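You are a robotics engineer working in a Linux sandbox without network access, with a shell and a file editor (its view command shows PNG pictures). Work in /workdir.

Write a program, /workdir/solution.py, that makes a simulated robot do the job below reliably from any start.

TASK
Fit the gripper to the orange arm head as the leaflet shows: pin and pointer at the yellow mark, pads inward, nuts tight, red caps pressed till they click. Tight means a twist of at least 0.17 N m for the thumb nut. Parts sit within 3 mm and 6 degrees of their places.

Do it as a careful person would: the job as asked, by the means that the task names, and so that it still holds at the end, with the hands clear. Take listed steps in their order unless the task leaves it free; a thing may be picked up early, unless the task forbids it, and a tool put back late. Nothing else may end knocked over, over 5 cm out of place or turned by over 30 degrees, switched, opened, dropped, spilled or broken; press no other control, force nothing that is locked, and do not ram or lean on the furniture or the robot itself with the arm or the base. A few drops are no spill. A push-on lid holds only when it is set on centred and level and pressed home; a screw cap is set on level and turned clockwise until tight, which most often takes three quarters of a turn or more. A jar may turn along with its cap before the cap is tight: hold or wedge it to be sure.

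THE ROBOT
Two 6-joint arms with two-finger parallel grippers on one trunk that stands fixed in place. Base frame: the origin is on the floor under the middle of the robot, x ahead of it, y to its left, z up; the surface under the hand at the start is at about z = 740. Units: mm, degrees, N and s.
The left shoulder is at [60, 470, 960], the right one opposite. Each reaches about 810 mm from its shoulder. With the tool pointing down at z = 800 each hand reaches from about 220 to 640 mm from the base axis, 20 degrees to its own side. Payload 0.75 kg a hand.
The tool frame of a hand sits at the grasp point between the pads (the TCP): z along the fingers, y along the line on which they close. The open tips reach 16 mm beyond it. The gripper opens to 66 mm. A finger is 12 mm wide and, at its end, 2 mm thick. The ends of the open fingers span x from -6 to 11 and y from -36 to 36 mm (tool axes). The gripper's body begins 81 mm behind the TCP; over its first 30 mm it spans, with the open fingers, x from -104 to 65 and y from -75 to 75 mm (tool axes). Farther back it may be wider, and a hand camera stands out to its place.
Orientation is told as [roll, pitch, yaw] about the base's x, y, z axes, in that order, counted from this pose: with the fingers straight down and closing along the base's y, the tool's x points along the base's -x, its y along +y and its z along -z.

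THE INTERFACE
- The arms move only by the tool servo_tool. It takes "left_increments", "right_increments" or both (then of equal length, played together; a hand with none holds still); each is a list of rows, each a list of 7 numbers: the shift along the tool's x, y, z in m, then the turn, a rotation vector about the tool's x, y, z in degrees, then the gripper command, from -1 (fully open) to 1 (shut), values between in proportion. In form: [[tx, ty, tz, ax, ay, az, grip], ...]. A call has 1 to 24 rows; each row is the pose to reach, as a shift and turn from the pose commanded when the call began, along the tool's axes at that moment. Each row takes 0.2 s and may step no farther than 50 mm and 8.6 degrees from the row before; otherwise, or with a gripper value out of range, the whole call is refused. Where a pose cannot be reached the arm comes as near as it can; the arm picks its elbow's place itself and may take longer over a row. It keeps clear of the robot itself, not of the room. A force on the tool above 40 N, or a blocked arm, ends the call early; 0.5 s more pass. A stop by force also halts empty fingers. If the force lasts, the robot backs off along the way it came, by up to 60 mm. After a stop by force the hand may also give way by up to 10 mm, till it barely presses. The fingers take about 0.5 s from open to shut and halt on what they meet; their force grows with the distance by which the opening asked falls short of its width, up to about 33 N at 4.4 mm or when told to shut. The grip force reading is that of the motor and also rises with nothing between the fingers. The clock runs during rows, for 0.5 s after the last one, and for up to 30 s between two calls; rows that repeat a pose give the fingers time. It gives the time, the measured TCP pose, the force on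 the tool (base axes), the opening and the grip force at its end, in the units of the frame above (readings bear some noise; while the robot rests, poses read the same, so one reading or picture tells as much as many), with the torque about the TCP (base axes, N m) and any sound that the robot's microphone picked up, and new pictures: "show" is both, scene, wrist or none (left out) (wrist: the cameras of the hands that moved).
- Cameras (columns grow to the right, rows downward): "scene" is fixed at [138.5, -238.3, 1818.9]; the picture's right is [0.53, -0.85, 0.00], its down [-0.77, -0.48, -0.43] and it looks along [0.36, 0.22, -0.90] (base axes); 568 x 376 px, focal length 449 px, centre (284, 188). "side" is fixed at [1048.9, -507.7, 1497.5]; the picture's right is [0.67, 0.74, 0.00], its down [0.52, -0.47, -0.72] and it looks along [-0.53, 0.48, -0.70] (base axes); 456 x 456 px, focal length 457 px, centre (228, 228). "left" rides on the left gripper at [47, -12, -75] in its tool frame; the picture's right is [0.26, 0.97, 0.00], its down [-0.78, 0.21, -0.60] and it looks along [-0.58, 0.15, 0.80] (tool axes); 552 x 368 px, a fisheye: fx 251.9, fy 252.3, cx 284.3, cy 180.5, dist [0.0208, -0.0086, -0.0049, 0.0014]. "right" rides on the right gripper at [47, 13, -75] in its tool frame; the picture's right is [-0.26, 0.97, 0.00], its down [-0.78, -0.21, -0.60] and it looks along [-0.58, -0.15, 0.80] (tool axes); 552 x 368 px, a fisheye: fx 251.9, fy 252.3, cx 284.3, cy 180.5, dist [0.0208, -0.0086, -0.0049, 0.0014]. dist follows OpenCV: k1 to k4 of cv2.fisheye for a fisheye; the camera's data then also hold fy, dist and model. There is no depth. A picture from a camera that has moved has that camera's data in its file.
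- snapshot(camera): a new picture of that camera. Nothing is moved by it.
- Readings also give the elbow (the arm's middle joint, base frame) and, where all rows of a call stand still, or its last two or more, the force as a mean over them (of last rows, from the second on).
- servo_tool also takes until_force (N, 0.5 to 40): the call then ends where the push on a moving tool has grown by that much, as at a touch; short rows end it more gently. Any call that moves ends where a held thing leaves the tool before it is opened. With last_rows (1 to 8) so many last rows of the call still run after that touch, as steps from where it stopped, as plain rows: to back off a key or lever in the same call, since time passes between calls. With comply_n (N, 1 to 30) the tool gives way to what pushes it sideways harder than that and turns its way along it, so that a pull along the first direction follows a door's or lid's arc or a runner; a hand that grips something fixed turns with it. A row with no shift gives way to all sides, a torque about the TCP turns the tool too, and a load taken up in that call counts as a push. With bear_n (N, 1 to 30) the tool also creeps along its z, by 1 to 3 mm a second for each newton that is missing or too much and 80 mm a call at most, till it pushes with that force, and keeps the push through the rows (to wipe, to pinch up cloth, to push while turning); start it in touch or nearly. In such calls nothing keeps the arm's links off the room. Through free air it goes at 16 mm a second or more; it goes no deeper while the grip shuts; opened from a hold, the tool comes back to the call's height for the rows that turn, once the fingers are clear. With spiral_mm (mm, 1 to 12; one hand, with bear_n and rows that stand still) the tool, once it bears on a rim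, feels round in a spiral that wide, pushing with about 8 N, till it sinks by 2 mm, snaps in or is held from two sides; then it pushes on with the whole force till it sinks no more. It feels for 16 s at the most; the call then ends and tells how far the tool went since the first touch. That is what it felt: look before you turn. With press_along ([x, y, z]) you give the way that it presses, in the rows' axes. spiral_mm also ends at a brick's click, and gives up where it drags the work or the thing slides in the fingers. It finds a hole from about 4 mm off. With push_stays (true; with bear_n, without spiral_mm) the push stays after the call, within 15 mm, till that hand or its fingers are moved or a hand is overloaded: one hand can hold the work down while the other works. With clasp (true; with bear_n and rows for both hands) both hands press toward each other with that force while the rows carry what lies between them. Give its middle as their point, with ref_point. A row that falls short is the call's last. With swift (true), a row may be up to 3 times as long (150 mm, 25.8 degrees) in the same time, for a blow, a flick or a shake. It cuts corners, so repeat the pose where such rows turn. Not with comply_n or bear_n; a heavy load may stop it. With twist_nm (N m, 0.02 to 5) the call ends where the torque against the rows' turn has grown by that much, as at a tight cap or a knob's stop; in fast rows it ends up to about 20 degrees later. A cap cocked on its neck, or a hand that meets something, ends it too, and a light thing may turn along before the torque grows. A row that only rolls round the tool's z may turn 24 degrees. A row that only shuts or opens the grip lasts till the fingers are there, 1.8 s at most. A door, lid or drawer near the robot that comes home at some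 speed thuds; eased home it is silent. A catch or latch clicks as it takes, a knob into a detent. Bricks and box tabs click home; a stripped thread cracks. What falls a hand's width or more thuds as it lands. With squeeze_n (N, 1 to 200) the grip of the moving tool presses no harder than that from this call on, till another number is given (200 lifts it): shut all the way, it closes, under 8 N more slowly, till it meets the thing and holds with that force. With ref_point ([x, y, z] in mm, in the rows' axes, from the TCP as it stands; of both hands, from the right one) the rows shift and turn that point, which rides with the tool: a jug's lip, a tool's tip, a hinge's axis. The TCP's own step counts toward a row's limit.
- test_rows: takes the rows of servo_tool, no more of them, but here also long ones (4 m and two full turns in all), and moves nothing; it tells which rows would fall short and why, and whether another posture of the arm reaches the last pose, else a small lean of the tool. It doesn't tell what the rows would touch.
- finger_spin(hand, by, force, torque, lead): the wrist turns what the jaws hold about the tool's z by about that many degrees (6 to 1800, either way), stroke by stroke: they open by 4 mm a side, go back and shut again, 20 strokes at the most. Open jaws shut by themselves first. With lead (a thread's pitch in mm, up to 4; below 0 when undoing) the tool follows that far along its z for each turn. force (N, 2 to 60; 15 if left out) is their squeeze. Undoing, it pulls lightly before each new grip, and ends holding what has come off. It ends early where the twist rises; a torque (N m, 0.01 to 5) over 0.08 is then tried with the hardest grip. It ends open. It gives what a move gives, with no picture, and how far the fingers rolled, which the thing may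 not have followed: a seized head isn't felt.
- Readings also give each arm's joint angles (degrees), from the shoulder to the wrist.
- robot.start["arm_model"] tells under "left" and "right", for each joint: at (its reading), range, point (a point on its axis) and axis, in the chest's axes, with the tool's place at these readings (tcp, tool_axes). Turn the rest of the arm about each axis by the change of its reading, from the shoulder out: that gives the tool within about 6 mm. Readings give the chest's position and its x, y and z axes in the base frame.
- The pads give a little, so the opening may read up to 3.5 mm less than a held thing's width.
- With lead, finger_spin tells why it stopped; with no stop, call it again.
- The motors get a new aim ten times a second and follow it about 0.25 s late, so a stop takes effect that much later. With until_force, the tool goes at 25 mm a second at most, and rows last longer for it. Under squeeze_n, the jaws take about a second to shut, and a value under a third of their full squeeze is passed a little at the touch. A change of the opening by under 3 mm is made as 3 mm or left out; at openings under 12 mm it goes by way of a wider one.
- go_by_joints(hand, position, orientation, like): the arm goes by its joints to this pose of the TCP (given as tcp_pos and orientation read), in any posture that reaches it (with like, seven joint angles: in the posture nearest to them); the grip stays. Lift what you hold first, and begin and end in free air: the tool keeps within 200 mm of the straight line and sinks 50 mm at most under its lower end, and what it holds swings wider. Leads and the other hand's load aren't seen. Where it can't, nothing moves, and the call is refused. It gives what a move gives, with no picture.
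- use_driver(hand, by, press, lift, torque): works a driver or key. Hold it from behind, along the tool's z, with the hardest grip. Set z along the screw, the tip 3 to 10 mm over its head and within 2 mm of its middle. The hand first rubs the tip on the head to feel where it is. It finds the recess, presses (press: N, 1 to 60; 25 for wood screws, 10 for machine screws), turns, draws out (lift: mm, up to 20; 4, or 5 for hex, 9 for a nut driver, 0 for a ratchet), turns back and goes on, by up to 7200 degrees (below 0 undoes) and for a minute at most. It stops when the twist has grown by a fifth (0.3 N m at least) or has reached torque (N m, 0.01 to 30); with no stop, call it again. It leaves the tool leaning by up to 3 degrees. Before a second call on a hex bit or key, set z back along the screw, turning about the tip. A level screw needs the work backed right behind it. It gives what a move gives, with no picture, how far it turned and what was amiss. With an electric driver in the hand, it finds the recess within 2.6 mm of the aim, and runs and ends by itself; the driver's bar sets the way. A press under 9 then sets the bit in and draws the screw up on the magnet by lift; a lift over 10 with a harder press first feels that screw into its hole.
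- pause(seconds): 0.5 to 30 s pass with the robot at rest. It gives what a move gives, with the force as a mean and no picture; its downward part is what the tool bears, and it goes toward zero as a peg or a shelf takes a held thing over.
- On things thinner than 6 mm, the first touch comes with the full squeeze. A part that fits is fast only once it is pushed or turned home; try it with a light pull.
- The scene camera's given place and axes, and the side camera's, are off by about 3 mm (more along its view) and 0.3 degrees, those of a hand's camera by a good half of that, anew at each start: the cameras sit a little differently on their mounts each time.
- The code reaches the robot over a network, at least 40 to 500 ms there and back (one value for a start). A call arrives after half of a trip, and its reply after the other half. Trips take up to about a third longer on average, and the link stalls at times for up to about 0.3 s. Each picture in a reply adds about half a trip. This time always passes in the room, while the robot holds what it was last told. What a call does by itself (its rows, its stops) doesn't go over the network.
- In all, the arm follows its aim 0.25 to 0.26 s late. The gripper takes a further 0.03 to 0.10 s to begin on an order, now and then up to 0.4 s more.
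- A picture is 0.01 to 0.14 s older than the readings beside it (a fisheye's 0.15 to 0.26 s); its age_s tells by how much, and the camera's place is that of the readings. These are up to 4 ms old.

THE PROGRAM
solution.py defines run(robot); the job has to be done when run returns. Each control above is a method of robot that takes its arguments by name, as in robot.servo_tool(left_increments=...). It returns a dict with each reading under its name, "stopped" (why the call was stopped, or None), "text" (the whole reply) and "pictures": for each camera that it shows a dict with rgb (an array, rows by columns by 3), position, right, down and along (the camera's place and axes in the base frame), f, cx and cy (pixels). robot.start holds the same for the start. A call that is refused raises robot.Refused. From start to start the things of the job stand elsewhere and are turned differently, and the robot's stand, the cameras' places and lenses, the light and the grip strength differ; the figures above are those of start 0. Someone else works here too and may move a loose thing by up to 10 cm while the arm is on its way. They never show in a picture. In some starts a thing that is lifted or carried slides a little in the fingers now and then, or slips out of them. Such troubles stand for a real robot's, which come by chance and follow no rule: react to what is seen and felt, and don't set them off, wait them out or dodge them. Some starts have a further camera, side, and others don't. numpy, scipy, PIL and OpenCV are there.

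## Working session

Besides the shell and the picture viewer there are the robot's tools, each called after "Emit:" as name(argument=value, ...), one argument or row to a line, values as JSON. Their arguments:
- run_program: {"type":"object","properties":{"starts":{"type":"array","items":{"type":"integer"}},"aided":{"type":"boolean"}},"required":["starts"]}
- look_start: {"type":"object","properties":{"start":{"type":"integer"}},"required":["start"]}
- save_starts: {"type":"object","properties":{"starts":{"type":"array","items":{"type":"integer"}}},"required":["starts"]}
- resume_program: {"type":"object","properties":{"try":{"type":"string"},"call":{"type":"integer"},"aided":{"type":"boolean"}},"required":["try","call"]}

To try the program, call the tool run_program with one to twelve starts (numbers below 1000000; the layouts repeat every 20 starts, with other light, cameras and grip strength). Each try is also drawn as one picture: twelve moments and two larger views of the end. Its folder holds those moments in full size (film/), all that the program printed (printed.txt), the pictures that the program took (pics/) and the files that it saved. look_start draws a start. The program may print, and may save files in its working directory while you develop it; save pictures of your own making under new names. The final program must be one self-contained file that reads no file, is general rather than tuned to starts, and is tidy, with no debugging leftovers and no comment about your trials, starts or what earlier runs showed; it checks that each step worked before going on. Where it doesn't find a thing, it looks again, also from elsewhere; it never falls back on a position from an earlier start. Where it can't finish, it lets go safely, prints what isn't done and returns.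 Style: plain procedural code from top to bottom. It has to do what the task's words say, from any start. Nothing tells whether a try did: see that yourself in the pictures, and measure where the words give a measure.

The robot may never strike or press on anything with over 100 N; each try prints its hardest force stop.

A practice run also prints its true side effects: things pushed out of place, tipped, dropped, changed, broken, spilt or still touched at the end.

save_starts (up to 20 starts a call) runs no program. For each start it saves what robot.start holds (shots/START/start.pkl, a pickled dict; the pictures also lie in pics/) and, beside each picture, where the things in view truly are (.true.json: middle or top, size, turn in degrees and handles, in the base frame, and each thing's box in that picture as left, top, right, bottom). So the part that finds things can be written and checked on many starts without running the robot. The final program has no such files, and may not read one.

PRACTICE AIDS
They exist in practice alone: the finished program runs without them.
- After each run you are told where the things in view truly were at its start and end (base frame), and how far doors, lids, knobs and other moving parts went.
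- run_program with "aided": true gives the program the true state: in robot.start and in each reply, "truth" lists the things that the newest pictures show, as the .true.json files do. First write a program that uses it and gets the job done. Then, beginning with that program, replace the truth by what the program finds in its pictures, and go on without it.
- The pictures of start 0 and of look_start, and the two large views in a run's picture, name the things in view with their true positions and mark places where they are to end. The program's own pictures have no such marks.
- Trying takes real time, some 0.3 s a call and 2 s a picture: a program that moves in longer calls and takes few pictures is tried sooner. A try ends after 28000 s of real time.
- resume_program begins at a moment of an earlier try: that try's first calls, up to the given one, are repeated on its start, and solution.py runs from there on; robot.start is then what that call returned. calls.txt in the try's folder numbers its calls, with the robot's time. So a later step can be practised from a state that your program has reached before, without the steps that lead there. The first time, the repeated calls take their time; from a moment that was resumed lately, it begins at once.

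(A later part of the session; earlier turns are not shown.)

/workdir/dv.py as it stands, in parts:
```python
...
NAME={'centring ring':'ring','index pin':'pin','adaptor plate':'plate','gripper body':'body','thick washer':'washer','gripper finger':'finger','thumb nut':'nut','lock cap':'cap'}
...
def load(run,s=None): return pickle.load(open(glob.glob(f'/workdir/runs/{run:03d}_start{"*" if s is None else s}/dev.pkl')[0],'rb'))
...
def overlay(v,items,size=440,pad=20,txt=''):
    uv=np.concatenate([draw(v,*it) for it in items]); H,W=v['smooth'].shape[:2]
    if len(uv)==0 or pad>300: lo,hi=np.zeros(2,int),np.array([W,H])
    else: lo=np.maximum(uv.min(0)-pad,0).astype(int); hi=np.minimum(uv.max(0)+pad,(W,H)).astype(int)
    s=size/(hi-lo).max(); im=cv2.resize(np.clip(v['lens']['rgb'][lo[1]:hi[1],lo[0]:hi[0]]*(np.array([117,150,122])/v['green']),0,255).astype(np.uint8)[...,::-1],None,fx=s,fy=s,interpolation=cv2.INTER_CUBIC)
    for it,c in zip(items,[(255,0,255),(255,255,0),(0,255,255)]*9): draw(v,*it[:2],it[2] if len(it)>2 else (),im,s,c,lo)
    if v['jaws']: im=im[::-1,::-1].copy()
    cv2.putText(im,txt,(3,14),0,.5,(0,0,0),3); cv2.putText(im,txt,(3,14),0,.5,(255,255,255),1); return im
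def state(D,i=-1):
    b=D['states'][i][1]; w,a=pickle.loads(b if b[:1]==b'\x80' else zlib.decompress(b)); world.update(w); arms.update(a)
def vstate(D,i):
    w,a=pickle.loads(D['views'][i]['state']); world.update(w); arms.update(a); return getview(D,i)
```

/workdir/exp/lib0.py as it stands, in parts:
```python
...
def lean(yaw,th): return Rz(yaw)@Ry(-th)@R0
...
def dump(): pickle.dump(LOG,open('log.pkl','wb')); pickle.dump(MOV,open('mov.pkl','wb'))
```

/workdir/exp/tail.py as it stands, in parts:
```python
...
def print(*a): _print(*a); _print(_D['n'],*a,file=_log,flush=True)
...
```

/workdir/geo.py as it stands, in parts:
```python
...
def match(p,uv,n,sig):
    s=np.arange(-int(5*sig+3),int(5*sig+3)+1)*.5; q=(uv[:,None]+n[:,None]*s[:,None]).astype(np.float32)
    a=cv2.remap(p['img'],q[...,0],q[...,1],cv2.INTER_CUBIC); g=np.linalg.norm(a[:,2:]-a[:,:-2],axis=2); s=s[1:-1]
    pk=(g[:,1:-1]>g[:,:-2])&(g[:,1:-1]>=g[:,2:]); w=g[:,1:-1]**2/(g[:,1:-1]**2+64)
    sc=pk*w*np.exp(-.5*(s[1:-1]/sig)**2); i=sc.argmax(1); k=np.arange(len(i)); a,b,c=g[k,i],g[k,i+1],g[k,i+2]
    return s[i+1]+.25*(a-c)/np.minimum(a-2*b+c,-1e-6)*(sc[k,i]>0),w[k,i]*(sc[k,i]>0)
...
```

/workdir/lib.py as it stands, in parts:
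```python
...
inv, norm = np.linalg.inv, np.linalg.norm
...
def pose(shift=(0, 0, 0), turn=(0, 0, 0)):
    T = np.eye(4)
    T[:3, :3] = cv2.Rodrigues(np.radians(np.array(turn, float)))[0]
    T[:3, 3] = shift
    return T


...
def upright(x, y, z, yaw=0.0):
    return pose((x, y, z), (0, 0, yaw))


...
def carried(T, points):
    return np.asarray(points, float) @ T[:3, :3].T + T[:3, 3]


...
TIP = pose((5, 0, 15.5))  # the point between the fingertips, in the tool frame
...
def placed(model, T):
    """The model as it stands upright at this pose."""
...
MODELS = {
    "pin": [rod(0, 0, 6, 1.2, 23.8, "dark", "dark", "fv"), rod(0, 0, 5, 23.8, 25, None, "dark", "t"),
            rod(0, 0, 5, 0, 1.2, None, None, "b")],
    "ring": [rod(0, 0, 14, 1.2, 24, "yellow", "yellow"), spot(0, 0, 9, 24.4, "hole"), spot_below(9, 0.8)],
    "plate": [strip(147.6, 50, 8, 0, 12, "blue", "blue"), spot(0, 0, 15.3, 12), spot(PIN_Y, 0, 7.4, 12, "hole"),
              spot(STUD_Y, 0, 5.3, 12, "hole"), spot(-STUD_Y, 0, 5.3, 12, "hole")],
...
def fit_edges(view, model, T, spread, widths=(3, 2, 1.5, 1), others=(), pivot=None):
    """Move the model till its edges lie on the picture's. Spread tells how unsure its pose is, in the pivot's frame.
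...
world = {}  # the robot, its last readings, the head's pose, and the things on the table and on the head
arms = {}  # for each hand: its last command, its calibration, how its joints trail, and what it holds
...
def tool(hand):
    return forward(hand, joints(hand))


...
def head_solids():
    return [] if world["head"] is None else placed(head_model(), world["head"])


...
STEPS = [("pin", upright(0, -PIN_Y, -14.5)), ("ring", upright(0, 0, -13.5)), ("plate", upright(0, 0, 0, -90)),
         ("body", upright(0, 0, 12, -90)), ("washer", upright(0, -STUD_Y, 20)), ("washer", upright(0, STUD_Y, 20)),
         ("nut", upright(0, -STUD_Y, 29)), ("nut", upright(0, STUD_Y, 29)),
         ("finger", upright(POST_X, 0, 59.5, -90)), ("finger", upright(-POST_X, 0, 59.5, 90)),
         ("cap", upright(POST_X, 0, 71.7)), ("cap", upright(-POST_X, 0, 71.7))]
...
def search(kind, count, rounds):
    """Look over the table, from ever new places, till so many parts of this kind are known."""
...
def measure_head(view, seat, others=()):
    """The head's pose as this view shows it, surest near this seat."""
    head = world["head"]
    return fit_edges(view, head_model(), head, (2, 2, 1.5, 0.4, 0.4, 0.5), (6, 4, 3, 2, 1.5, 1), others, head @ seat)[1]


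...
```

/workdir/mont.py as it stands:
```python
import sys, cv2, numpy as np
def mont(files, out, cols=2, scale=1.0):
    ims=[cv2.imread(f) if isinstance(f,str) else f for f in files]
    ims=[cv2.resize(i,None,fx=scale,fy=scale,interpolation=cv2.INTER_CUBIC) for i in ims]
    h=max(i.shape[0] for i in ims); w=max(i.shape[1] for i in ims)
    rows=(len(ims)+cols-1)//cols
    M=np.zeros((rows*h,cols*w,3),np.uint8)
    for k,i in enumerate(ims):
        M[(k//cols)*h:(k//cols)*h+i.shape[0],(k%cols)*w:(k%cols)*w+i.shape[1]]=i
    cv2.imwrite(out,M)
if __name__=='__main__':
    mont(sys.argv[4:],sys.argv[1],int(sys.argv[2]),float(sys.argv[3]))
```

View /workdir/view/a.png

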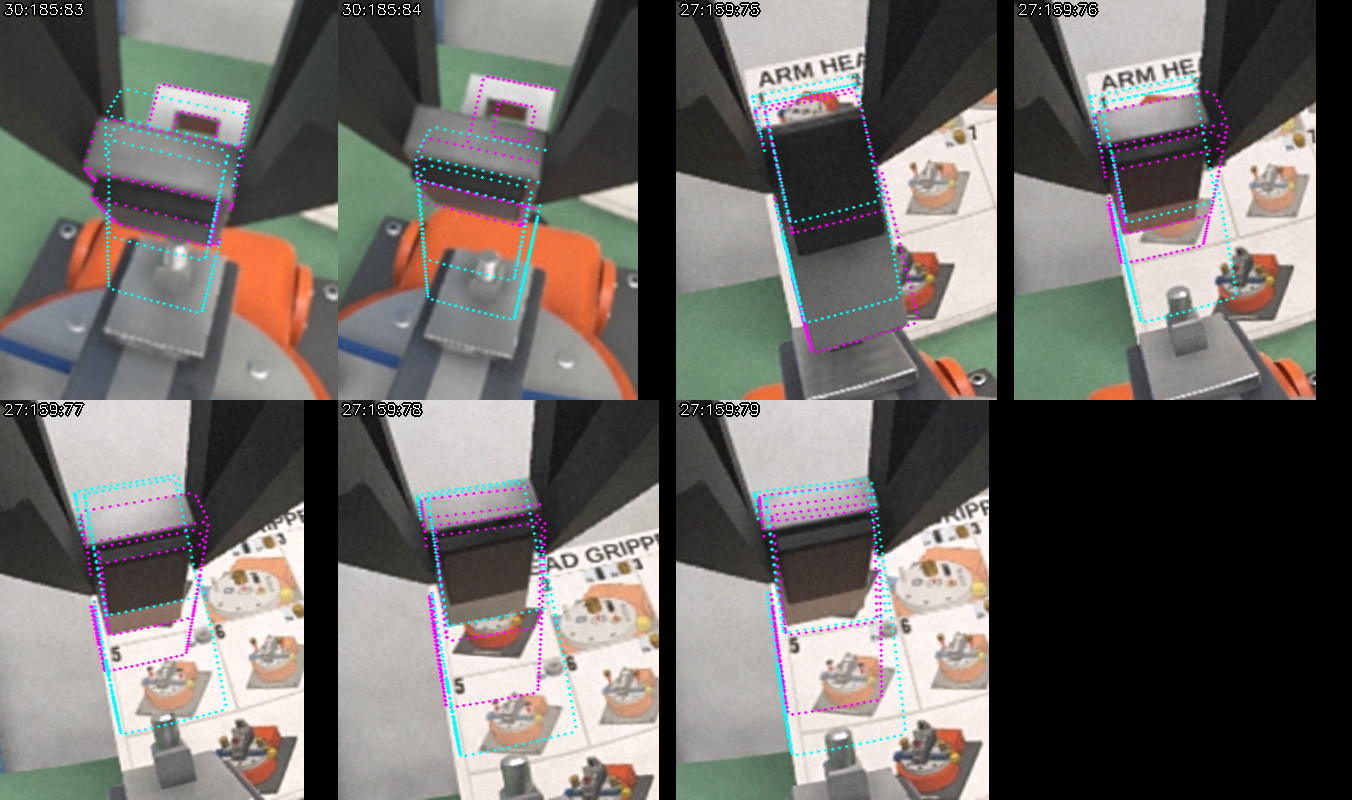

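```bash
cd /workdir; cat > w10.py <<'E'
import glob,re,numpy as np,collections
R=collections.defaultdict(list)
for f in sorted(glob.glob('runs/02[5-9]_start*/log.txt')+glob.glob('runs/030_start*/log.txt')):
    txt=open(f).read().split(' choose ==== ')[1:]
    for t in txt:
        k=t.split()[0]
        if 'RELAY' in t.split('\n')[0] or 'enter' not in t: continue
        w=float(re.search(r' w([\d.]+) t',t).group(1)); lean=int(re.search(r'lean(-?\d+)',t).group(1))
        e=''.join(x[0] for x in re.findall(r'enter (\w+)',t)); tr=re.findall(r'Trying again: (.*)',t)
        R[k,(w>20) if k=='finger' else (w>36) if k=='body' else (lean>50) if k=='cap' else 0].append((lean,e,[x for x in tr if 'inject' not in x][:1],f[5:17]))
for k,v in R.items():
    print(k,len(v),'first try',sum(x[1]=='T' and not x[2] for x in v))
    print('    ',[(x[0],x[1],*x[2],x[3]) for x in v if x[1]!='T' or x[2]])
E
python w10.py
```

```text
('pin', 0) 47 first try 45
     [(18, 'TT', '027_start158'), (30, 'FFT', '030_start175')]
('ring', 0) 47 first try 47
     []
('plate', 0) 47 first try 40
     [(42, 'TT', '025_start127'), (6, 'FT', '025_start136'), (42, 'FT', '027_start153'), (18, 'TT', '029_start165'), (12, 'TT', '030_start172'), (30, 'TT', '030_start186'), (30, 'TFT', '030_start190')]
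('body', True) 41 first try 34
     [(30, 'FT', '027_start140'), (30, 'TT', '027_start155'), (30, 'FT', '029_start164'), (30, 'FTFT', '029_start170'), (30, 'TT', '030_start175'), (30, 'TT', '030_start177'), (30, 'TT', '030_start179')]
('washer', 0) 88 first try 85
     [(12, 'FT', '027_start145'), (24, 'FT', '029_start164'), (30, 'FT', '030_start174')]
('nut', 0) 88 first try 87
     [(18, 'FT', '029_start170')]
('finger', False) 57 first try 49
     [(42, 'TT', '025_start127'), (54, 'TT', '025_start133'), (48, 'TT', '025_start136'), (42, 'T', 'the finger was not found', '029_start160'), (48, 'TT', '029_start164'), (36, 'TT', '029_start164'), (54, 'TT', '030_start177'), (48, 'FFF', 'the finger cannot be fitted as it is held', '030_start182')]
('cap', True) 43 first try 32
     [(66, 'FT', '025_start123'), (66, 'T', 'the cap is not down in its seat', '025_start131'), (78, 'FFFFFFFFFFFF', 'the cap does not go into its seat', '025_start131'), (60, 'T', 'the cap is not down in its seat', '025_start131'), (72, 'TFFFFFFFFTFF', 'the cap does not go into its seat', '025_start133'), (72, 'T', 'the cap is not down in its seat', '025_start133'), (66, 'TFTFFFFFFFFF', 'the cap does not go into its seat', '025_start137'), (72, 'TTT', '029_start161'), (60, 'FFFFFFFFFFFF', 'the cap does not go into its seat', '029_start171'), (72, 'T', 'the cap has not clicked home', '030_start179'), (60, 'T', 'the cap has not clicked home', '030_start185')]
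('cap', False) 37 first try 23
     [(30, 'FT', '027_start140'), (36, 'FF', 'the cap cannot be fitted as it is held', '027_start152'), (24, 'TT', '027_start153'), (30, 'FT', '029_start163'), (30, 'FFT', '029_start167'), (30, 'FT', '029_start168'), (30, 'FFFT', '029_start170'), (48, 'FFT', 'the cap cannot be fitted as it is held', '029_start171'), (36, 'TT', '030_start172'), (24, 'FFFT', '030_start173'), (30, 'FFFFFT', '030_start175'), (30, 'FFT', '030_start176'), (36, 'FT', '030_start186'), (30, 'FFT', '030_start190')]
('finger', True) 30 first try 21
     [(30, 'FT', '025_start134'), (30, 'TT', '027_start153'), (54, 'FT', 'the finger does not show in its seat', '027_start159'), (42, 'T', 'no hand can take and fit the finger', '027_start159'), (36, 'TFFFT', '030_start178'), (54, 'TT', '030_start179'), (42, 'T', 'no hand can take and fit the finger', '030_start182'), (18, 'TTFTTT', 'the finger does not show in its seat', '030_start185'), (42, 'FT', '030_start190')]
('body', False) 2 first try 2
     []
```

```bash
cd /workdir; for s in 175 173 176 190; do echo "== $s"; awk '/==== cap/{c++; buf=""} c{buf=buf"\n"$0} END{print buf}' runs/030_start$s/log.txt | cut -c1-130 | head -48; done
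```

```text
== 175

 684 choose ==== cap <616.9 -312.3 739.9 y0.0 t0.0> right lean30 cost6.0  t1343
 688 part v102 0.91 [ 0.6 -1.7 -0.3 -0.  -0.   0. ] 
 695 load v103 f0.00 (tight 0.83 wide 0.84) [-0.5  0.2 -0.8 -0.   0.   0. ] w17.0 t0.5 
 700 load v104 f0.00 (tight 0.79 wide 0.80) [ 0.1  0.1 -0.2 -0.   0.   0. ] w17.0 t0.3 
 700 measure_head f0.74 [ 0.   0.6  0.3 -0.2  0.3 -0.1]
 702 lower 12.5 () -> 13.0 xy[-0.2  0.1]
 703 lower 7.5 (2.5,) -> 7.6 xy[0.4 0.2]
 704 lower 6.1 (4,) -> 7.5 xy[0.6 0.2]
 704 enter False 
 705 lower 9.0 (0,) -> 7.9 xy[0.1 0.1]
 706 load v105 f0.00 (tight 0.78 wide 0.79) [ 0.1 -0.1 -0.2 -0.   0.   0. ] w17.0 t0.3 
 706 measure_head f0.73 [ 0.2  0.3  0.4 -0.1  0.2 -0.1]
 707 lower 12.5 () -> 11.2 xy[-0.1 -0.7]
 708 lower 7.5 (2.5,) -> 7.6 xy[-0.2 -0.1]
 709 lower 6.1 (4,) -> 7.4 xy[0.3 0. ]
 709 enter False 
 710 lower 9.1 (0,) -> 11.2 xy[0.5 1. ]
 712 load v106 f0.00 (tight 0.77 wide 0.79) [ 0.1 -0.  -0.2 -0.   0.   0. ] w17.0 t0.4 
 712 measure_head f0.72 [ 0.2  0.3  0.3 -0.1  0.1 -0.1]
 713 lower 12.5 () -> 12.3 xy[-0.2  0.5]
 714 lower 7.5 (2.5,) -> 7.8 xy[-0.3 -0.2]
 715 lower 6.3 (4,) -> 7.9 xy[-0.3 -0.4]
 715 enter False 
 716 lower 8.6 (0,) -> 11.1 xy[0.4 1.1]
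 717 load v107 f0.00 (tight 0.82 wide 0.82) [-0.1  0.   0.1 -0.   0.   0. ] w17.0 t0.7 
 717 measure_head f0.73 [ 0.1  0.3  0.3 -0.1  0.1 -0.1]
 718 lower 12.5 () -> 14.0 xy[0.1 0.8]
 719 lower 7.5 (2.5,) -> 6.8 xy[0.5 0.2]
 720 lower 5.3 (4,) -> 6.1 xy[ 0.7 -0.2]
 720 enter False 
 721 lower 10.4 (0,) -> 8.5 xy[ 0.1 -0.2]
 723 load v108 f0.00 (tight 0.76 wide 0.76) [ 0. -0. -0. -0.  0.  0.] w17.0 t0.5 
 723 measure_head f0.72 [ 0.2  0.4  0.4 -0.1  0.1 -0.2]
 724 lower 12.5 () -> 13.8 xy[-0.3 -0.8]
 725 lower 7.5 (2.5,) -> 7.7 xy[ 0.1 -1. ]
 726 lower 6.2 (4,) -> 7.0 xy[ 1.4 -1. ]
 726 enter False 
 727 lower 9.5 (0,) -> 8.3 xy[0.3 0. ]
 728 load v109 f0.00 (tight 0.77 wide 0.77) [ 0.   0.  -0.1 -0.   0.   0. ] w17.0 t0.5 
 728 measure_head f0.72 [ 0.3  0.2  0.2 -0.1  0.1 -0.1]
 729 lower 12.5 () -> 12.7 xy[ 0.5 -0.2]
 730 lower 7.5 (2.5,) -> 6.8 xy[ 0.6 -1. ]
 731 lower 5.3 (4,) -> 1.8 xy[ 0.9 -1.4]
 731 enter True 
 732 lower -1.0 (2,) -> 0.4 xy[ 1.9 -1.2]
 733 lower 0.4 (0,) -> 1.5 xy[ 1.2 -1.3]
 736 measure_head f0.76 [-0.2  0.   0.7 -0.1  0.2 -0. ]
== 173

 795 choose ==== cap <688.3 -284.5 739.8 y0.0 t0.0> right lean24 cost5.7  t1424
 799 part v101 0.87 [-0.4 -0.8 -0.2  0.  -0.   0. ] 
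 808 load v102 f0.00 (tight 0.81 wide 0.82) [-2.8  0.5 -0.4 -0.   0.   0. ] w16.8 t0.5 
 813 load v103 f0.00 (tight 0.89 wide 0.90) [-0.1  0.  -0.  -0.   0.   0. ] w16.8 t0.1 
 813 measure_head f0.85 [-0.4  0.1 -0.3  0.2  0.  -0. ]
 814 lower 12.5 () -> 12.6 xy[0.6 0.2]
 815 lower 7.5 (2.5,) -> 7.5 xy[ 0.5 -0.2]
 816 lower 6.0 (4,) -> 6.3 xy[ 1.5 -0.4]
 816 enter False 
 817 lower 10.2 (0,) -> 14.6 xy[0.2 0.4]
 819 load v104 f0.00 (tight 0.87 wide 0.87) [ 0.   0.1 -0.1 -0.   0.   0. ] w16.8 t0.2 
 819 measure_head f0.86 [-0.3  0.1 -0.5  0.2 -0.  -0. ]
 820 lower 12.5 () -> 13.4 xy[0.2 1.2]
 821 lower 12.5 () -> 9.3 xy[-0.8 -0.1]
 822 lower 7.5 (2.5,) -> 7.4 xy[ 0.6 -0.3]
 823 lower 5.9 (4,) -> 5.7 xy[ 1.2 -0.5]
 823 enter False 
 824 lower 10.8 (0,) -> 9.5 xy[-0.4 -0.4]
 825 load v105 f0.00 (tight 0.87 wide 0.88) [-0.  -0.1 -0.1  0.   0.  -0. ] w16.8 t0.3 
 825 measure_head f0.85 [-0.3 -0.4  0.2  0.1  0.  -0.1]
 826 lower 12.5 () -> 9.6 xy[-0.4 -1. ]
 827 lower 7.5 (2.5,) -> 7.3 xy[ 0.1 -0. ]
 828 lower 5.8 (4,) -> 7.0 xy[ 0.3 -0.1]
 828 enter False 
 829 lower 9.5 (0,) -> 12.5 xy[0.6 1.4]
 830 load v106 f0.00 (tight 0.88 wide 0.90) [-0.   0.1  0.1  0.   0.  -0. ] w16.8 t0.8 
 830 measure_head f0.86 [-0.1 -0.1  0.6  0.2 -0.  -0.1]
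 833 lower 12.5 () -> 10.6 xy[-0.9 -0.5]
 834 lower 7.5 (2.5,) -> 5.8 xy[ 0. -0.]
 835 lower 4.3 (4,) -> 0.8 xy[ 0.2 -0.2]
 835 enter True 
 836 lower 0.8 (0,) -> 1.4 xy[ 0.6 -0.2]
 839 measure_head f0.84 [-0.3 -0.3  0.5  0.1 -0.  -0. ]
 839 locate v107 0.75 [0.1 0.1 2. ] e [0.75 0.76 0.77] c [0.97 0.97 0.97] 
 842 measure_head f0.88 [-0.   0.3  0.3  0.2 -0.1  0.1]
 842 locate v108 0.85 [ 0.1 -0.1  1.8] e [0.85 0.84 0.85] c [0.97 0.97 0.97] 
 847   [heard] snap
 847 press 6.0 [ 0.3  0.  -0.2  0.1 -0.1 -0.1] F [ 1.6  0.  10.2] 
 850 measure_head f0.88 [-0.1  0.1  0.9  0.2  0.  -0.1]
 850 locate v109 0.85 [0.1 0.1 0.8] e [0.85 0.84 0.38] c [0.97 0.97 0.85] 
852 calls 852 views 110 cpu 164 time 1505.0 settle [0.81 0.92]
== 176

 635 choose ==== cap <631.9 -184.3 739.9 y0.0 t0.0> right lean30 cost6.1  t1303
 639 part v92 0.77 [-1.1 -0.4 -0.4  0.  -0.   0. ] 
 647 load v93 f0.00 (tight 0.78 wide 0.80) [-2.1  0.7 -0.3 -0.   0.   0. ] w17.0 t0.2 
 652 load v94 f0.00 (tight 0.74 wide 0.74) [-0.1 -0.1  0.4  0.   0.  -0. ] w17.0 t0.2 
 652 measure_head f0.64 [ 0.2  0.2  0.5  0.   0.3 -0.1]
 653 lower 12.5 () -> 11.6 xy[0.5 0.2]
 654 lower 7.5 (2.5,) -> 7.5 xy[ 0.6 -0.7]
 655 lower 6.0 (4,) -> 7.0 xy[ 1.3 -0.5]
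 655 enter False 
 656 lower 9.5 (0,) -> 12.3 xy[ 1.1 -0.7]
 658 load v95 f0.00 (tight 0.73 wide 0.74) [-0.  -0.   0.1 -0.  -0.   0. ] w17.0 t0.1 
 658 measure_head f0.65 [ 0.1  0.1  0.8  0.1  0.4 -0.1]
 659 lower 12.5 () -> 13.7 xy[0.2 0.9]
 660 lower 7.5 (2.5,) -> 7.7 xy[-0.2  1. ]
 661 lower 6.2 (4,) -> 7.2 xy[-0.7  0.8]
 661 enter False 
 662 lower 9.3 (0,) -> 8.6 xy[ 0.2 -1.4]
 663 load v96 f0.00 (tight 0.64 wide 0.79) [-0.3  0.  -0.  -0.  -0.   0. ] w17.0 t0.5 
 663 measure_head f0.66 [ 0.4 -0.   0.7  0.1  0.3 -0.1]
 664 lower 12.5 () -> 10.6 xy[-1.5  0.3]
 665 lower 7.5 (2.5,) -> 6.8 xy[ 0.2 -0.3]
 666 lower 5.3 (4,) -> 3.9 xy[ 0.8 -0.4]
 666 enter True 
 667 lower -1.0 (2,) -> 0.2 xy[ 1.9 -0.5]
 668 lower 0.2 (0,) -> 1.7 xy[ 1.5 -0.5]
 671 measure_head f0.70 [ 0.6  0.1  1.  -0.   0.5 -0.1]
 671 locate v97 0.78 [0.1 0.  2.3] e [0.78 0.78 0.4 ] c [0.97 0.97 0.77] 
 676 measure_head f0.79 [-0.3 -0.3  0.1  0.2 -0.  -0.2]
 676 locate v98 0.78 [-0.   0.4  2.5] e [0.78 0.76 0.72] c [0.97 0.97 0.97] 
 679   [heard] snap
 679 press 6.0 [-0.2  0.5 -1.5 -0.1  0.   0.1] F [ 4.2 -2.5 10. ] 
 682 measure_head f0.80 [-0.4 -0.4 -0.1  0.2 -0.  -0.1]
 682 locate v99 0.78 [0.  0.2 1.6] e [0.78 0.74 0.71] c [0.96 0.96 0.96] 
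684 calls 684 views 100 cpu 136 time 1387.3 settle [0.69 0.86]
== 190

 730 choose ==== cap <529.0 -180.1 739.9 y0.0 t0.0> right lean30 cost6.1  t1384
 734 part v104 0.87 [ 1.1  0.5 -0.5  0.  -0.   0. ] 
 742 load v105 f0.00 (tight 0.93 wide 0.93) [-0.7  0.2 -0.  -0.  -0.   0. ] w17.1 t0.3 
 746 load v106 f0.00 (tight 0.84 wide 0.85) [ 0.1  0.1 -0.  -0.   0.   0. ] w17.1 t0.4 
 746 measure_head f0.72 [-0.4  0.2 -0.6 -0.   0.  -0.1]
 748 lower 12.5 () -> 13.6 xy[ 0.9 -0.4]
 749 lower 12.5 () -> 11.6 xy[-0.1 -0.2]
 750 lower 7.5 (2.5,) -> 8.2 xy[0.6 0.7]
 751 lower 6.7 (4,) -> 5.6 xy[ 1.7 -0.6]
 751 enter False 
 752 lower 10.9 (0,) -> 11.9 xy[0.9 1.3]
 755 load v107 f0.00 (tight 0.80 wide 0.80) [ 0. -0. -0.  0.  0. -0.] w17.1 t0.4 
 755 measure_head f0.70 [-0.6 -0.7 -0.1  0.  -0.1  0.2]
 756 lower 12.5 () -> 14.0 xy[-0.  -0.2]
 757 lower 7.5 (2.5,) -> 7.8 xy[0.1 0.1]
 758 lower 6.3 (4,) -> 7.7 xy[0.5 0.5]
 758 enter False 
 759 lower 8.8 (0,) -> 7.2 xy[-0.2 -0. ]
 760 load v108 f0.00 (tight 0.78 wide 0.79) [-0.1  0.   0.   0.   0.  -0. ] w17.1 t0.3 
 760 measure_head f0.70 [-0.1  0.   0.4 -0.   0.  -0.1]
 761 lower 12.5 () -> 13.1 xy[1.  0.4]
 762 lower 12.5 () -> 11.1 xy[-1.4 -1.4]
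 763 lower 7.5 (2.5,) -> 7.3 xy[0.  0.5]
 764 lower 5.8 (4,) -> 5.0 xy[ 1.6 -0.5]
 764 enter True 
 765 lower -1.0 (2,) -> -0.2 xy[ 1.9 -0.2]
 766 lower -0.2 (0,) -> 0.2 xy[ 2. -0.]
 769 measure_head f0.74 [-0.2 -0.1  0.2 -0.   0.  -0.1]
 769 locate v109 0.73 [ 0.1 -0.   2.4] e [0.73 0.73 0.73] c [0.96 0.96 0.96] 
 774 measure_head f0.84 [ 0.6 -1.3  0.3 -0.2  0.   0. ]
 774 locate v110 0.77 [0.  0.2 2.9] e [0.77 0.78 0.75] c [0.96 0.96 0.96] 
 777   [heard] snap
 777 press 6.0 [-1.3  1.5 -1.9  0.1  0.3  0.1] F [ 3.2 -6.2  8. ] 
 780 measure_head f0.85 [-0.1 -0.3  0.1  0.1 -0.   0.1]
 780 locate v111 0.70 [0.1 0.1 1.2] e [0.7  0.73 0.36] c [0.96 0.96 0.89] 
782 calls 782 views 112 cpu 184 time 1466.4 settle [0.97 0.95]
```

```bash
cd /workdir; export OMP_NUM_THREADS=1; cat > w11.py <<'E'
from dv import *
import re
H={3:(440,70),5:(440,70),16:(440,70),7:(490,-30),11:(490,120),12:(490,70),14:(490,70),13:(540,-30),18:(540,-80)}
for f in sorted(glob.glob('runs/02[79]_start*/log.txt')):
    run,s=int(f[5:8]),int(f.split('start')[1].split('/')[0]); D=None
    for t in open(f).read().split(' choose ==== ')[1:]:
        if not t.startswith('cap') or 'RELAY' in t.split('\n')[0] or 'enter' not in t or s==171: continue
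        D=D or load(run,s); state(D); L=t.split('\n'); hand,lean=re.search(r'(left|right) lean(-?\d+)',t).groups()
        for i,l in enumerate(L):
            m=re.match(r' (\d+) lower (\S+) \((.*)\) -> (\S+) xy\[(.*)\]',l)
            if not m or m.group(3) not in('2.5,','4,') : continue
            n=int(m.group(1)); r=D['calls'][n-1][2]; world['reading']=r; T=tool(hand); yaw=np.degrees(np.arctan2(T[1,2],T[0,2]))
            tr=[q for q in r.get('truth') or [] if q['name']=='lock cap' and norm(np.array(q['centre'])-T[:3,3])<30]
            if not tr: continue
            q=tr[0]; c=np.array(q['centre']); hx,hy=H.get(s%20,(490,20)); post=np.array([hx+43.3*np.sign(c[0]-hx),hy,920.2])
            d=carried(upright(0,0,0,-yaw),c-post); b=np.r_[np.array(m.group(5).split(),float),float(m.group(4))]
            print(s,hand[0],lean,n,'push',m.group(3),'believed',b,'true',d.round(1),'diff',(d-b).round(1),'tilt',q['tilt'],'yaw %.0f'%yaw)
E
python w11.py
```

```text
140 l 72 656 push 2.5, believed [-0.4 -0.1  2.6] true [ 0.3 -1.3  1.8] diff [ 0.7 -1.2 -0.8] tilt 2 yaw -105
140 r 30 690 push 2.5, believed [-0.4  0.1  7.8] true [-2.8  0.5  8.8] diff [-2.4  0.4  1. ] tilt 2 yaw 30
140 r 30 691 push 4, believed [ 1.  -0.   6.2] true [-2.  -0.   7.8] diff [-3.  -0.   1.6] tilt 4 yaw 30
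140 r 30 695 push 2.5, believed [0.  0.  6.7] true [-2.8  0.5  8.8] diff [-2.8  0.5  2.1] tilt 5 yaw 30
140 r 30 696 push 4, believed [-0.1 -0.1  3.2] true [-2.  -0.   4.8] diff [-1.9  0.1  1.6] tilt 11 yaw 30
144 l 72 675 push 2.5, believed [-1.2 -0.4  2.5] true [-0.9 -0.5  1.8] diff [ 0.3 -0.1 -0.7] tilt 2 yaw -101
144 r 30 715 push 2.5, believed [ 1.  -0.4  6.9] true [-0.6  0.3  7.8] diff [-1.6  0.7  0.9] tilt 1 yaw 29
144 r 30 716 push 4, believed [ 0.5 -0.4  1.8] true [-0.6  0.3  2.8] diff [-1.1  0.7  1. ] tilt 4 yaw 29
145 l 60 672 push 2.5, believed [-0.9 -0.2  2.5] true [ 0.7 -1.1  1.8] diff [ 1.6 -0.9 -0.7] tilt 1 yaw -120
145 r 30 702 push 2.5, believed [ 0.4 -0.   7.8] true [-1.1 -0.5  7.8] diff [-1.5 -0.5 -0. ] tilt 1 yaw 29
145 r 30 703 push 4, believed [ 0.6 -0.4  2.7] true [-1.1 -0.5  2.8] diff [-1.7 -0.1  0.1] tilt 1 yaw 29
150 l 72 631 push 2.5, believed [-0.3  0.5  1.9] true [ 1.  -0.   1.8] diff [ 1.3 -0.5 -0.1] tilt 1 yaw -105
150 r 30 661 push 2.5, believed [-0.2 -0.7  6.8] true [-2.  -0.   7.8] diff [-1.8  0.7  1. ] tilt 5 yaw 29
150 r 30 662 push 4, believed [ 0.3 -0.8  1.8] true [-1.1 -0.5  2.8] diff [-1.4  0.3  1. ] tilt 8 yaw 29
151 l 66 649 push 2.5, believed [-1.2  0.1  3.9] true [-0.5 -1.6  3.8] diff [ 0.7 -1.7 -0.1] tilt 1 yaw -110
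151 r 48 693 push 2.5, believed [0.5 0.3 7.9] true [-1.4  1.   7.8] diff [-1.9  0.7 -0.1] tilt 0 yaw 35
151 r 48 694 push 4, believed [ 0.2 -0.1  1.7] true [-0.6  0.4  1.8] diff [-0.8  0.5  0.1] tilt 6 yaw 35
152 l 72 688 push 2.5, believed [-0.9  0.2  4.2] true [ 0.1 -0.3  3.8] diff [ 1.  -0.5 -0.4] tilt 1 yaw -109
152 r 36 720 push 2.5, believed [-0.6  0.8  7.7] true [-3.4 -0.1  8.8] diff [-2.8 -0.9  1.1] tilt 1 yaw 36
152 r 36 721 push 4, believed [-1.2  0.7  7.4] true [-3.4 -0.1  8.8] diff [-2.2 -0.8  1.4] tilt 2 yaw 35
152 r 36 730 push 2.5, believed [-0.8  0.4  7.5] true [-3.4 -0.   8.8] diff [-2.6 -0.4  1.3] tilt 5 yaw 36
152 r 36 731 push 4, believed [-0.1 -0.5  5.6] true [-2.5 -0.6  6.8] diff [-2.4 -0.1  1.2] tilt 10 yaw 36
152 l 12 768 push 2.5, believed [0.  0.4 3.7] true [0.3 0.  4.8] diff [ 0.3 -0.4  1.1] tilt 0 yaw -6
153 r 72 778 push 2.5, believed [-0.6 -1.2  1.8] true [-0.  -0.7  1.8] diff [ 0.6  0.5 -0. ] tilt 1 yaw 94
153 r 24 819 push 2.5, believed [ 1.  -0.1  6.3] true [ 0.3 -0.1  7.8] diff [-0.7 -0.   1.5] tilt 0 yaw 25
153 r 24 820 push 4, believed [ 1.2 -0.1  1.6] true [ 0.3 -0.1  2.8] diff [-0.9 -0.   1.2] tilt 1 yaw 25
153 r 24 830 push 2.5, believed [ 0.8 -0.2  6.4] true [-0.6  0.3  7.8] diff [-1.4  0.5  1.4] tilt 2 yaw 24
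153 r 24 831 push 4, believed [ 0.9 -0.3  0.8] true [ 0.3 -0.1  1.8] diff [-0.6  0.2  1. ] tilt 5 yaw 24
155 l 72 656 push 2.5, believed [-0.2 -0.9  1.9] true [ 0.3 -1.3  1.8] diff [ 0.5 -0.4 -0.1] tilt 1 yaw -105
155 r 30 684 push 2.5, believed [1.6 0.6 5.2] true [-1.1 -0.5  2.8] diff [-2.7 -1.1 -2.4] tilt 1 yaw 29
155 r 30 685 push 4, believed [1.9 0.6 4.3] true [-1.1 -0.5  1.8] diff [-3.  -1.1 -2.5] tilt 1 yaw 28
156 l 66 646 push 2.5, believed [-1.2 -0.3  1.7] true [-0.8 -0.7  1.8] diff [ 0.4 -0.4  0.1] tilt 1 yaw -116
156 r 30 680 push 2.5, believed [-0.3 -0.6  1.7] true [-1.1 -0.5  3.8] diff [-0.8  0.1  2.1] tilt 6 yaw 30
157 l 72 628 push 2.5, believed [-0.3 -0.3  1.3] true [ 0.1 -0.3  1.8] diff [0.4 0.  0.5] tilt 1 yaw -105
157 r 30 675 push 2.5, believed [ 1.  -0.7  3.3] true [-1.1 -0.5  4.8] diff [-2.1  0.2  1.5] tilt 0 yaw 29
158 r 72 684 push 2.5, believed [-0.9 -0.   2.3] true [0.1 0.3 1.8] diff [ 1.   0.3 -0.5] tilt 1 yaw 100
158 r 18 723 push 2.5, believed [-0.3 -0.1  3.6] true [ 0.3 -0.1  3.8] diff [0.6 0.  0.2] tilt 1 yaw 14
161 l 72 812 push 2.5, believed [ 0.3 -0.9  0.6] true [ 0.1 -0.3  1.8] diff [-0.2  0.6  1.2] tilt 4 yaw -105
161 l 72 819 push 2.5, believed [ 0.4 -0.5  1.7] true [ 0.1 -0.3  1.8] diff [-0.3  0.2  0.1] tilt 4 yaw -105
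161 l 72 826 push 2.5, believed [-1.2  0.5  2.5] true [ 0.1 -0.3  1.8] diff [ 1.3 -0.8 -0.7] tilt 3 yaw -106
161 r 30 866 push 2.5, believed [1.  0.1 7. ] true [-0.2 -1.   7.8] diff [-1.2 -1.1  0.8] tilt 0 yaw 29
161 r 30 867 push 4, believed [ 1.3 -0.4  1.5] true [-0.2 -1.   2.8] diff [-1.5 -0.6  1.3] tilt 1 yaw 29
163 l 66 832 push 2.5, believed [-0.2  0.   8.5] true [1.  0.2 7.8] diff [ 1.2  0.2 -0.7] tilt 1 yaw -116
163 l 66 833 push 4, believed [-1.3 -0.4  2.2] true [ 0.1 -0.3  1.8] diff [ 1.4  0.1 -0.4] tilt 1 yaw -116
163 r 30 867 push 2.5, believed [ 0.3 -0.2  7.4] true [-2.  -0.1  8.8] diff [-2.3  0.1  1.4] tilt 1 yaw 29
163 r 30 868 push 4, believed [0.9 0.4 6.4] true [-0.6  0.3  7.8] diff [-1.5 -0.1  1.4] tilt 1 yaw 29
163 r 30 874 push 2.5, believed [ 0.5 -0.5  6.7] true [-2.  -0.   7.8] diff [-2.5  0.5  1.1] tilt 3 yaw 29
163 r 30 875 push 4, believed [ 1.1 -0.6  2.3] true [-0.6  0.3  3.8] diff [-1.7  0.9  1.5] tilt 4 yaw 30
164 l 72 818 push 2.5, believed [ 0.  -0.6  7.2] true [ 1.2 -1.1  7.8] diff [ 1.2 -0.5  0.6] tilt 1 yaw -101
164 l 72 819 push 4, believed [-0.6 -0.2  1. ] true [ 0.1 -0.3  1.8] diff [ 0.7 -0.1  0.8] tilt 0 yaw -101
164 r 30 867 push 2.5, believed [ 0.9 -0.   6.5] true [-0.6  0.3  7.8] diff [-1.5  0.3  1.3] tilt 0 yaw 29
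164 r 30 868 push 4, believed [ 0.9 -0.4  2.5] true [-0.6  0.3  3.8] diff [-1.5  0.7  1.3] tilt 1 yaw 29
166 l 72 866 push 2.5, believed [-1.4 -0.7  1.9] true [ 0.1 -0.3  1.8] diff [ 1.5  0.4 -0.1] tilt 1 yaw -101
166 r 36 907 push 2.5, believed [ 0.7 -0.6  7.6] true [-1.1 -0.5  8.8] diff [-1.8  0.1  1.2] tilt 0 yaw 29
166 r 36 908 push 4, believed [ 1.  -0.5  2.1] true [-0.2 -1.   2.8] diff [-1.2 -0.5  0.7] tilt 4 yaw 30
167 r 84 726 push 2.5, believed [ 0.5 -0.5  8.7] true [-1.9  0.8  7.8] diff [-2.4  1.3 -0.9] tilt 1 yaw 105
167 r 84 727 push 4, believed [ 1.2 -0.   2. ] true [-0.9  0.6  1.8] diff [-2.1  0.6 -0.2] tilt 1 yaw 105
167 r 30 795 push 2.5, believed [1.1 0.1 7.3] true [-2.  -0.   8.8] diff [-3.1 -0.1  1.5] tilt 0 yaw 30
167 r 30 796 push 4, believed [ 0.8 -0.5  6.5] true [-2.  -0.   7.8] diff [-2.8  0.5  1.3] tilt 4 yaw 30
167 r 30 803 push 2.5, believed [0.9 0.2 6.9] true [-2.   0.   7.8] diff [-2.9 -0.2  0.9] tilt 1 yaw 31
167 r 30 804 push 4, believed [ 1.7 -0.5  6.2] true [-1.1 -0.5  7.8] diff [-2.8 -0.   1.6] tilt 1 yaw 31
167 r 30 809 push 2.5, believed [0.1 0.4 8. ] true [-2.8  0.5  8.8] diff [-2.9  0.1  0.8] tilt 1 yaw 30
167 r 30 810 push 4, believed [ 1.  -0.3  3.6] true [-1.1 -0.5  4.8] diff [-2.1 -0.2  1.2] tilt 2 yaw 30
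168 l 72 841 push 2.5, believed [-1.1 -0.1  2.2] true [ 0.1 -0.3  1.8] diff [ 1.2 -0.2 -0.4] tilt 0 yaw -105
168 r 30 876 push 2.5, believed [0.6 0.8 7.8] true [-1.5  0.8  8.8] diff [-2.1  0.   1. ] tilt 0 yaw 29
168 r 30 877 push 4, believed [ 1.2 -0.4  6.8] true [-1.1 -0.5  7.8] diff [-2.3 -0.1  1. ] tilt 1 yaw 29
168 r 30 884 push 2.5, believed [ 0.7 -0.8  7.5] true [-1.1 -0.5  8.8] diff [-1.8  0.3  1.3] tilt 0 yaw 29
168 r 30 885 push 4, believed [ 1.6 -0.7  4.6] true [-1.1 -0.5  5.8] diff [-2.7  0.2  1.2] tilt 1 yaw 29
```

```bash
cd /workdir; export OMP_NUM_THREADS=1; cat > w12.py <<'E'
from dv import *
import re,multiprocessing as mp
H={3:(440,70),5:(440,70),16:(440,70),7:(490,-30),11:(490,120),12:(490,70),14:(490,70),13:(540,-30),18:(540,-80)}
def job(f):
    run,s=int(f[5:8]),int(f.split('start')[1].split('/')[0]); D=load(run,s); state(D); out=[]
    for t in open(f).read().split(' choose ==== ')[1:]:
        kind=t.split()[0]
        if 'RELAY' in t.split('\n')[0] or 'enter' not in t or s==171: continue
        hand,lean=re.search(r'(left|right) lean(-?\d+)',t).groups()
        m=re.findall(r' load v(\d+).*\[(.*)\] w',t.split(' lower ')[0])
        if len(m)<2: continue
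        i=int(m[-1][0]); x=np.array(m[-1][1].split(),float); v=vstate(D,i); L=arms[hand]['load']
        held=v['tool']@TIP@pose(x[:3],x[3:])@inv(TIP)@L['pose']; seat=STEPS[len(world['fitted'])][1]
        head=measure_head(v,seat,placed(MODELS[kind],held))
        tr=[q for q in v['truth'] or [] if NAME.get(q['name'])==kind and norm(np.array(q['centre'])-held[:3,3])<50]
        if not tr: continue
        c=np.array(tr[0]['centre'])-[*H.get(s%20,(490,20)),840]
        mid=dict(pin=(0,0,12.5),ring=(0,0,12),plate=(0,0,6),body=(6.2,0,34.2),washer=(0,0,4),nut=(0,0,12),finger=(0,-8,27.4),cap=(0,0,8.4))[kind]
        b=carried(inv(head)@held,mid); T=v['tool']; yaw=np.degrees(np.arctan2(-T[0,1],T[1,1])); ray=v['pose'][:3,3]-carried(held,mid); ray/=norm(ray)
        wl=np.degrees(np.arctan2(-T[2,0],-T[2,2]))
        out.append((kind,L['width'],round(wl),run,s,i,carried(upright(0,0,0,-yaw),c-b),(c-b)@ray,tr[0]['tilt']))
    return out
if __name__=='__main__':
  with mp.Pool(2) as p: R=sum(p.map(job,sorted(glob.glob('runs/02[79]_start*/log.txt'))),[])
  pickle.dump(R,open('bias.pkl','wb'))
  key=lambda r:(r[0],r[1],0 if r[2]<20 else 20 if r[2]<40 else 40 if r[2]<57 else 60)
  for k in sorted({key(r) for r in R}):
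    Q=[r for r in R if key(r)==k]; a=np.array([np.r_[r[6],r[7],r[8]] for r in Q]); print(k,len(Q),'median',np.median(a,0),'sd',a.std(0))
E
python w12.py
```

```text
('body', 32, 20) 1 median [-0.77 -0.03  0.45  0.87  0.  ] sd [0. 0. 0. 0. 0.]
('body', 40, 0) 5 median [-0.24 -0.3   0.71  0.64  0.  ] sd [0.28 0.29 0.45 0.41 0.49]
('body', 40, 20) 9 median [-0.69 -0.64  1.12  1.44  0.  ] sd [0.92 0.44 0.86 1.11 0.47]
('body', 40, 40) 3 median [-1.19 -0.89  0.88  1.41  0.  ] sd [0.17 0.24 0.16 0.18 0.  ]
('cap', 18, 0) 2 median [ 0.83 -0.09  0.44 -0.14  0.  ] sd [0.09 0.34 0.13 0.2  0.  ]
('cap', 18, 20) 15 median [-1.95 -0.29  1.64  2.06  1.  ] sd [0.7  0.69 1.18 0.69 0.61]
('cap', 18, 40) 1 median [-1.7   0.69 -0.09  1.65  1.  ] sd [0. 0. 0. 0. 0.]
('cap', 18, 60) 17 median [ 1.24 -0.6  -0.45 -1.05  1.  ] sd [0.92 0.67 0.54 0.92 0.83]
('finger', 12.7, 20) 8 median [ 0.75 -0.12 -0.42 -0.62  0.  ] sd [0.71 0.42 0.68 0.77 0.48]
('finger', 12.7, 40) 14 median [ 0.37  0.38 -0.34 -0.    1.  ] sd [0.95 0.77 0.84 0.95 0.67]
('finger', 12.7, 60) 1 median [-3.24  0.4   0.05  3.19  3.  ] sd [0. 0. 0. 0. 0.]
('finger', 24, 0) 4 median [-1.2   0.41  0.06  0.22  1.  ] sd [1.   0.52 1.15 0.97 0.43]
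('finger', 24, 20) 5 median [-0.21 -0.67  0.62  0.49  1.  ] sd [0.59 0.92 0.54 0.7  0.4 ]
('finger', 24, 40) 4 median [-0.37 -0.29 -1.46 -0.77  1.5 ] sd [1.1  0.68 3.5  1.06 2.12]
('nut', 24, 0) 19 median [ 0.23 -0.05 -0.16 -0.33  0.  ] sd [0.51 0.6  0.84 0.71 0.44]
('nut', 24, 20) 8 median [ 0.05 -0.02  0.24  0.11  0.5 ] sd [0.84 0.4  0.67 0.84 0.5 ]
('nut', 24, 40) 9 median [-0.28 -0.11  0.39  0.48  0.  ] sd [0.48 0.57 0.54 0.38 0.5 ]
('pin', 12, 0) 8 median [-0.45  0.17  0.03  0.18  1.  ] sd [ 0.3   0.44  0.65  0.65 59.34]
('pin', 12, 20) 11 median [-0.36 -0.07  0.38  0.85  1.  ] sd [ 0.63  0.45  0.46  0.49 51.  ]
('pin', 12, 40) 3 median [ -0.39   0.49   0.62   0.23 179.  ] sd [0.59 0.38 0.59 0.76 0.82]
('plate', 50, 0) 6 median [-0.2   0.22  0.45  0.59  0.5 ] sd [0.48 0.17 0.62 0.72 0.5 ]
('plate', 50, 20) 11 median [-0.05  0.41 -0.19 -0.17  0.  ] sd [0.52 0.33 0.29 0.41 0.  ]
('plate', 50, 40) 2 median [ 0.9   0.22 -0.6  -1.07  1.  ] sd [0.15 0.08 0.45 0.3  0.  ]
('ring', 28, 0) 9 median [-0.39  0.32  0.66  0.66  0.  ] sd [0.33 0.33 0.49 0.34 0.5 ]
('ring', 28, 20) 8 median [-0.3   0.57  0.91  0.6   0.  ] sd [0.21 0.44 0.3  0.35 0.48]
('ring', 28, 40) 2 median [ 0.05 -0.16  0.77  0.25 89.  ] sd [ 0.77  0.04  0.06  0.74 89.  ]
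('washer', 22, 0) 27 median [0.02 0.2  0.99 0.73 0.  ] sd [0.5  0.63 0.73 0.66 0.57]
('washer', 22, 20) 9 median [-0.07  0.29  0.72  0.44  0.  ] sd [0.69 0.62 0.58 0.85 0.63]
```

```bash
cd /workdir; export OMP_NUM_THREADS=1; cat > w13.py <<'E'
from dv import *
R=pickle.load(open('bias.pkl','rb')); ims=[]
Q=[r for r in R if r[0]=='cap' and 20<=r[2]<40][:4]+[r for r in R if r[0]=='cap' and r[2]>57][:2]
for r in Q:
    D=load(r[3],r[4]); state(D); v=vstate(D,r[5]); h=v['cam']; L=arms[h]['load']; T=v['tool']@L['pose']
    f,T,_=fit_edges(v,MODELS['cap'],T,(1,1,1,.2,.2,.3),(4,3,2,1.5,1,1),head_solids(),v['tool']@TIP)
    ims.append(overlay(v,[(MODELS['cap'],T)],500,pad=14,txt='%d v%d lean %d %.1f'%(r[4],r[5],r[2],r[7])))
mont(ims,'view/a.png',3)
E
python w13.py
```

```text
(no output)
```

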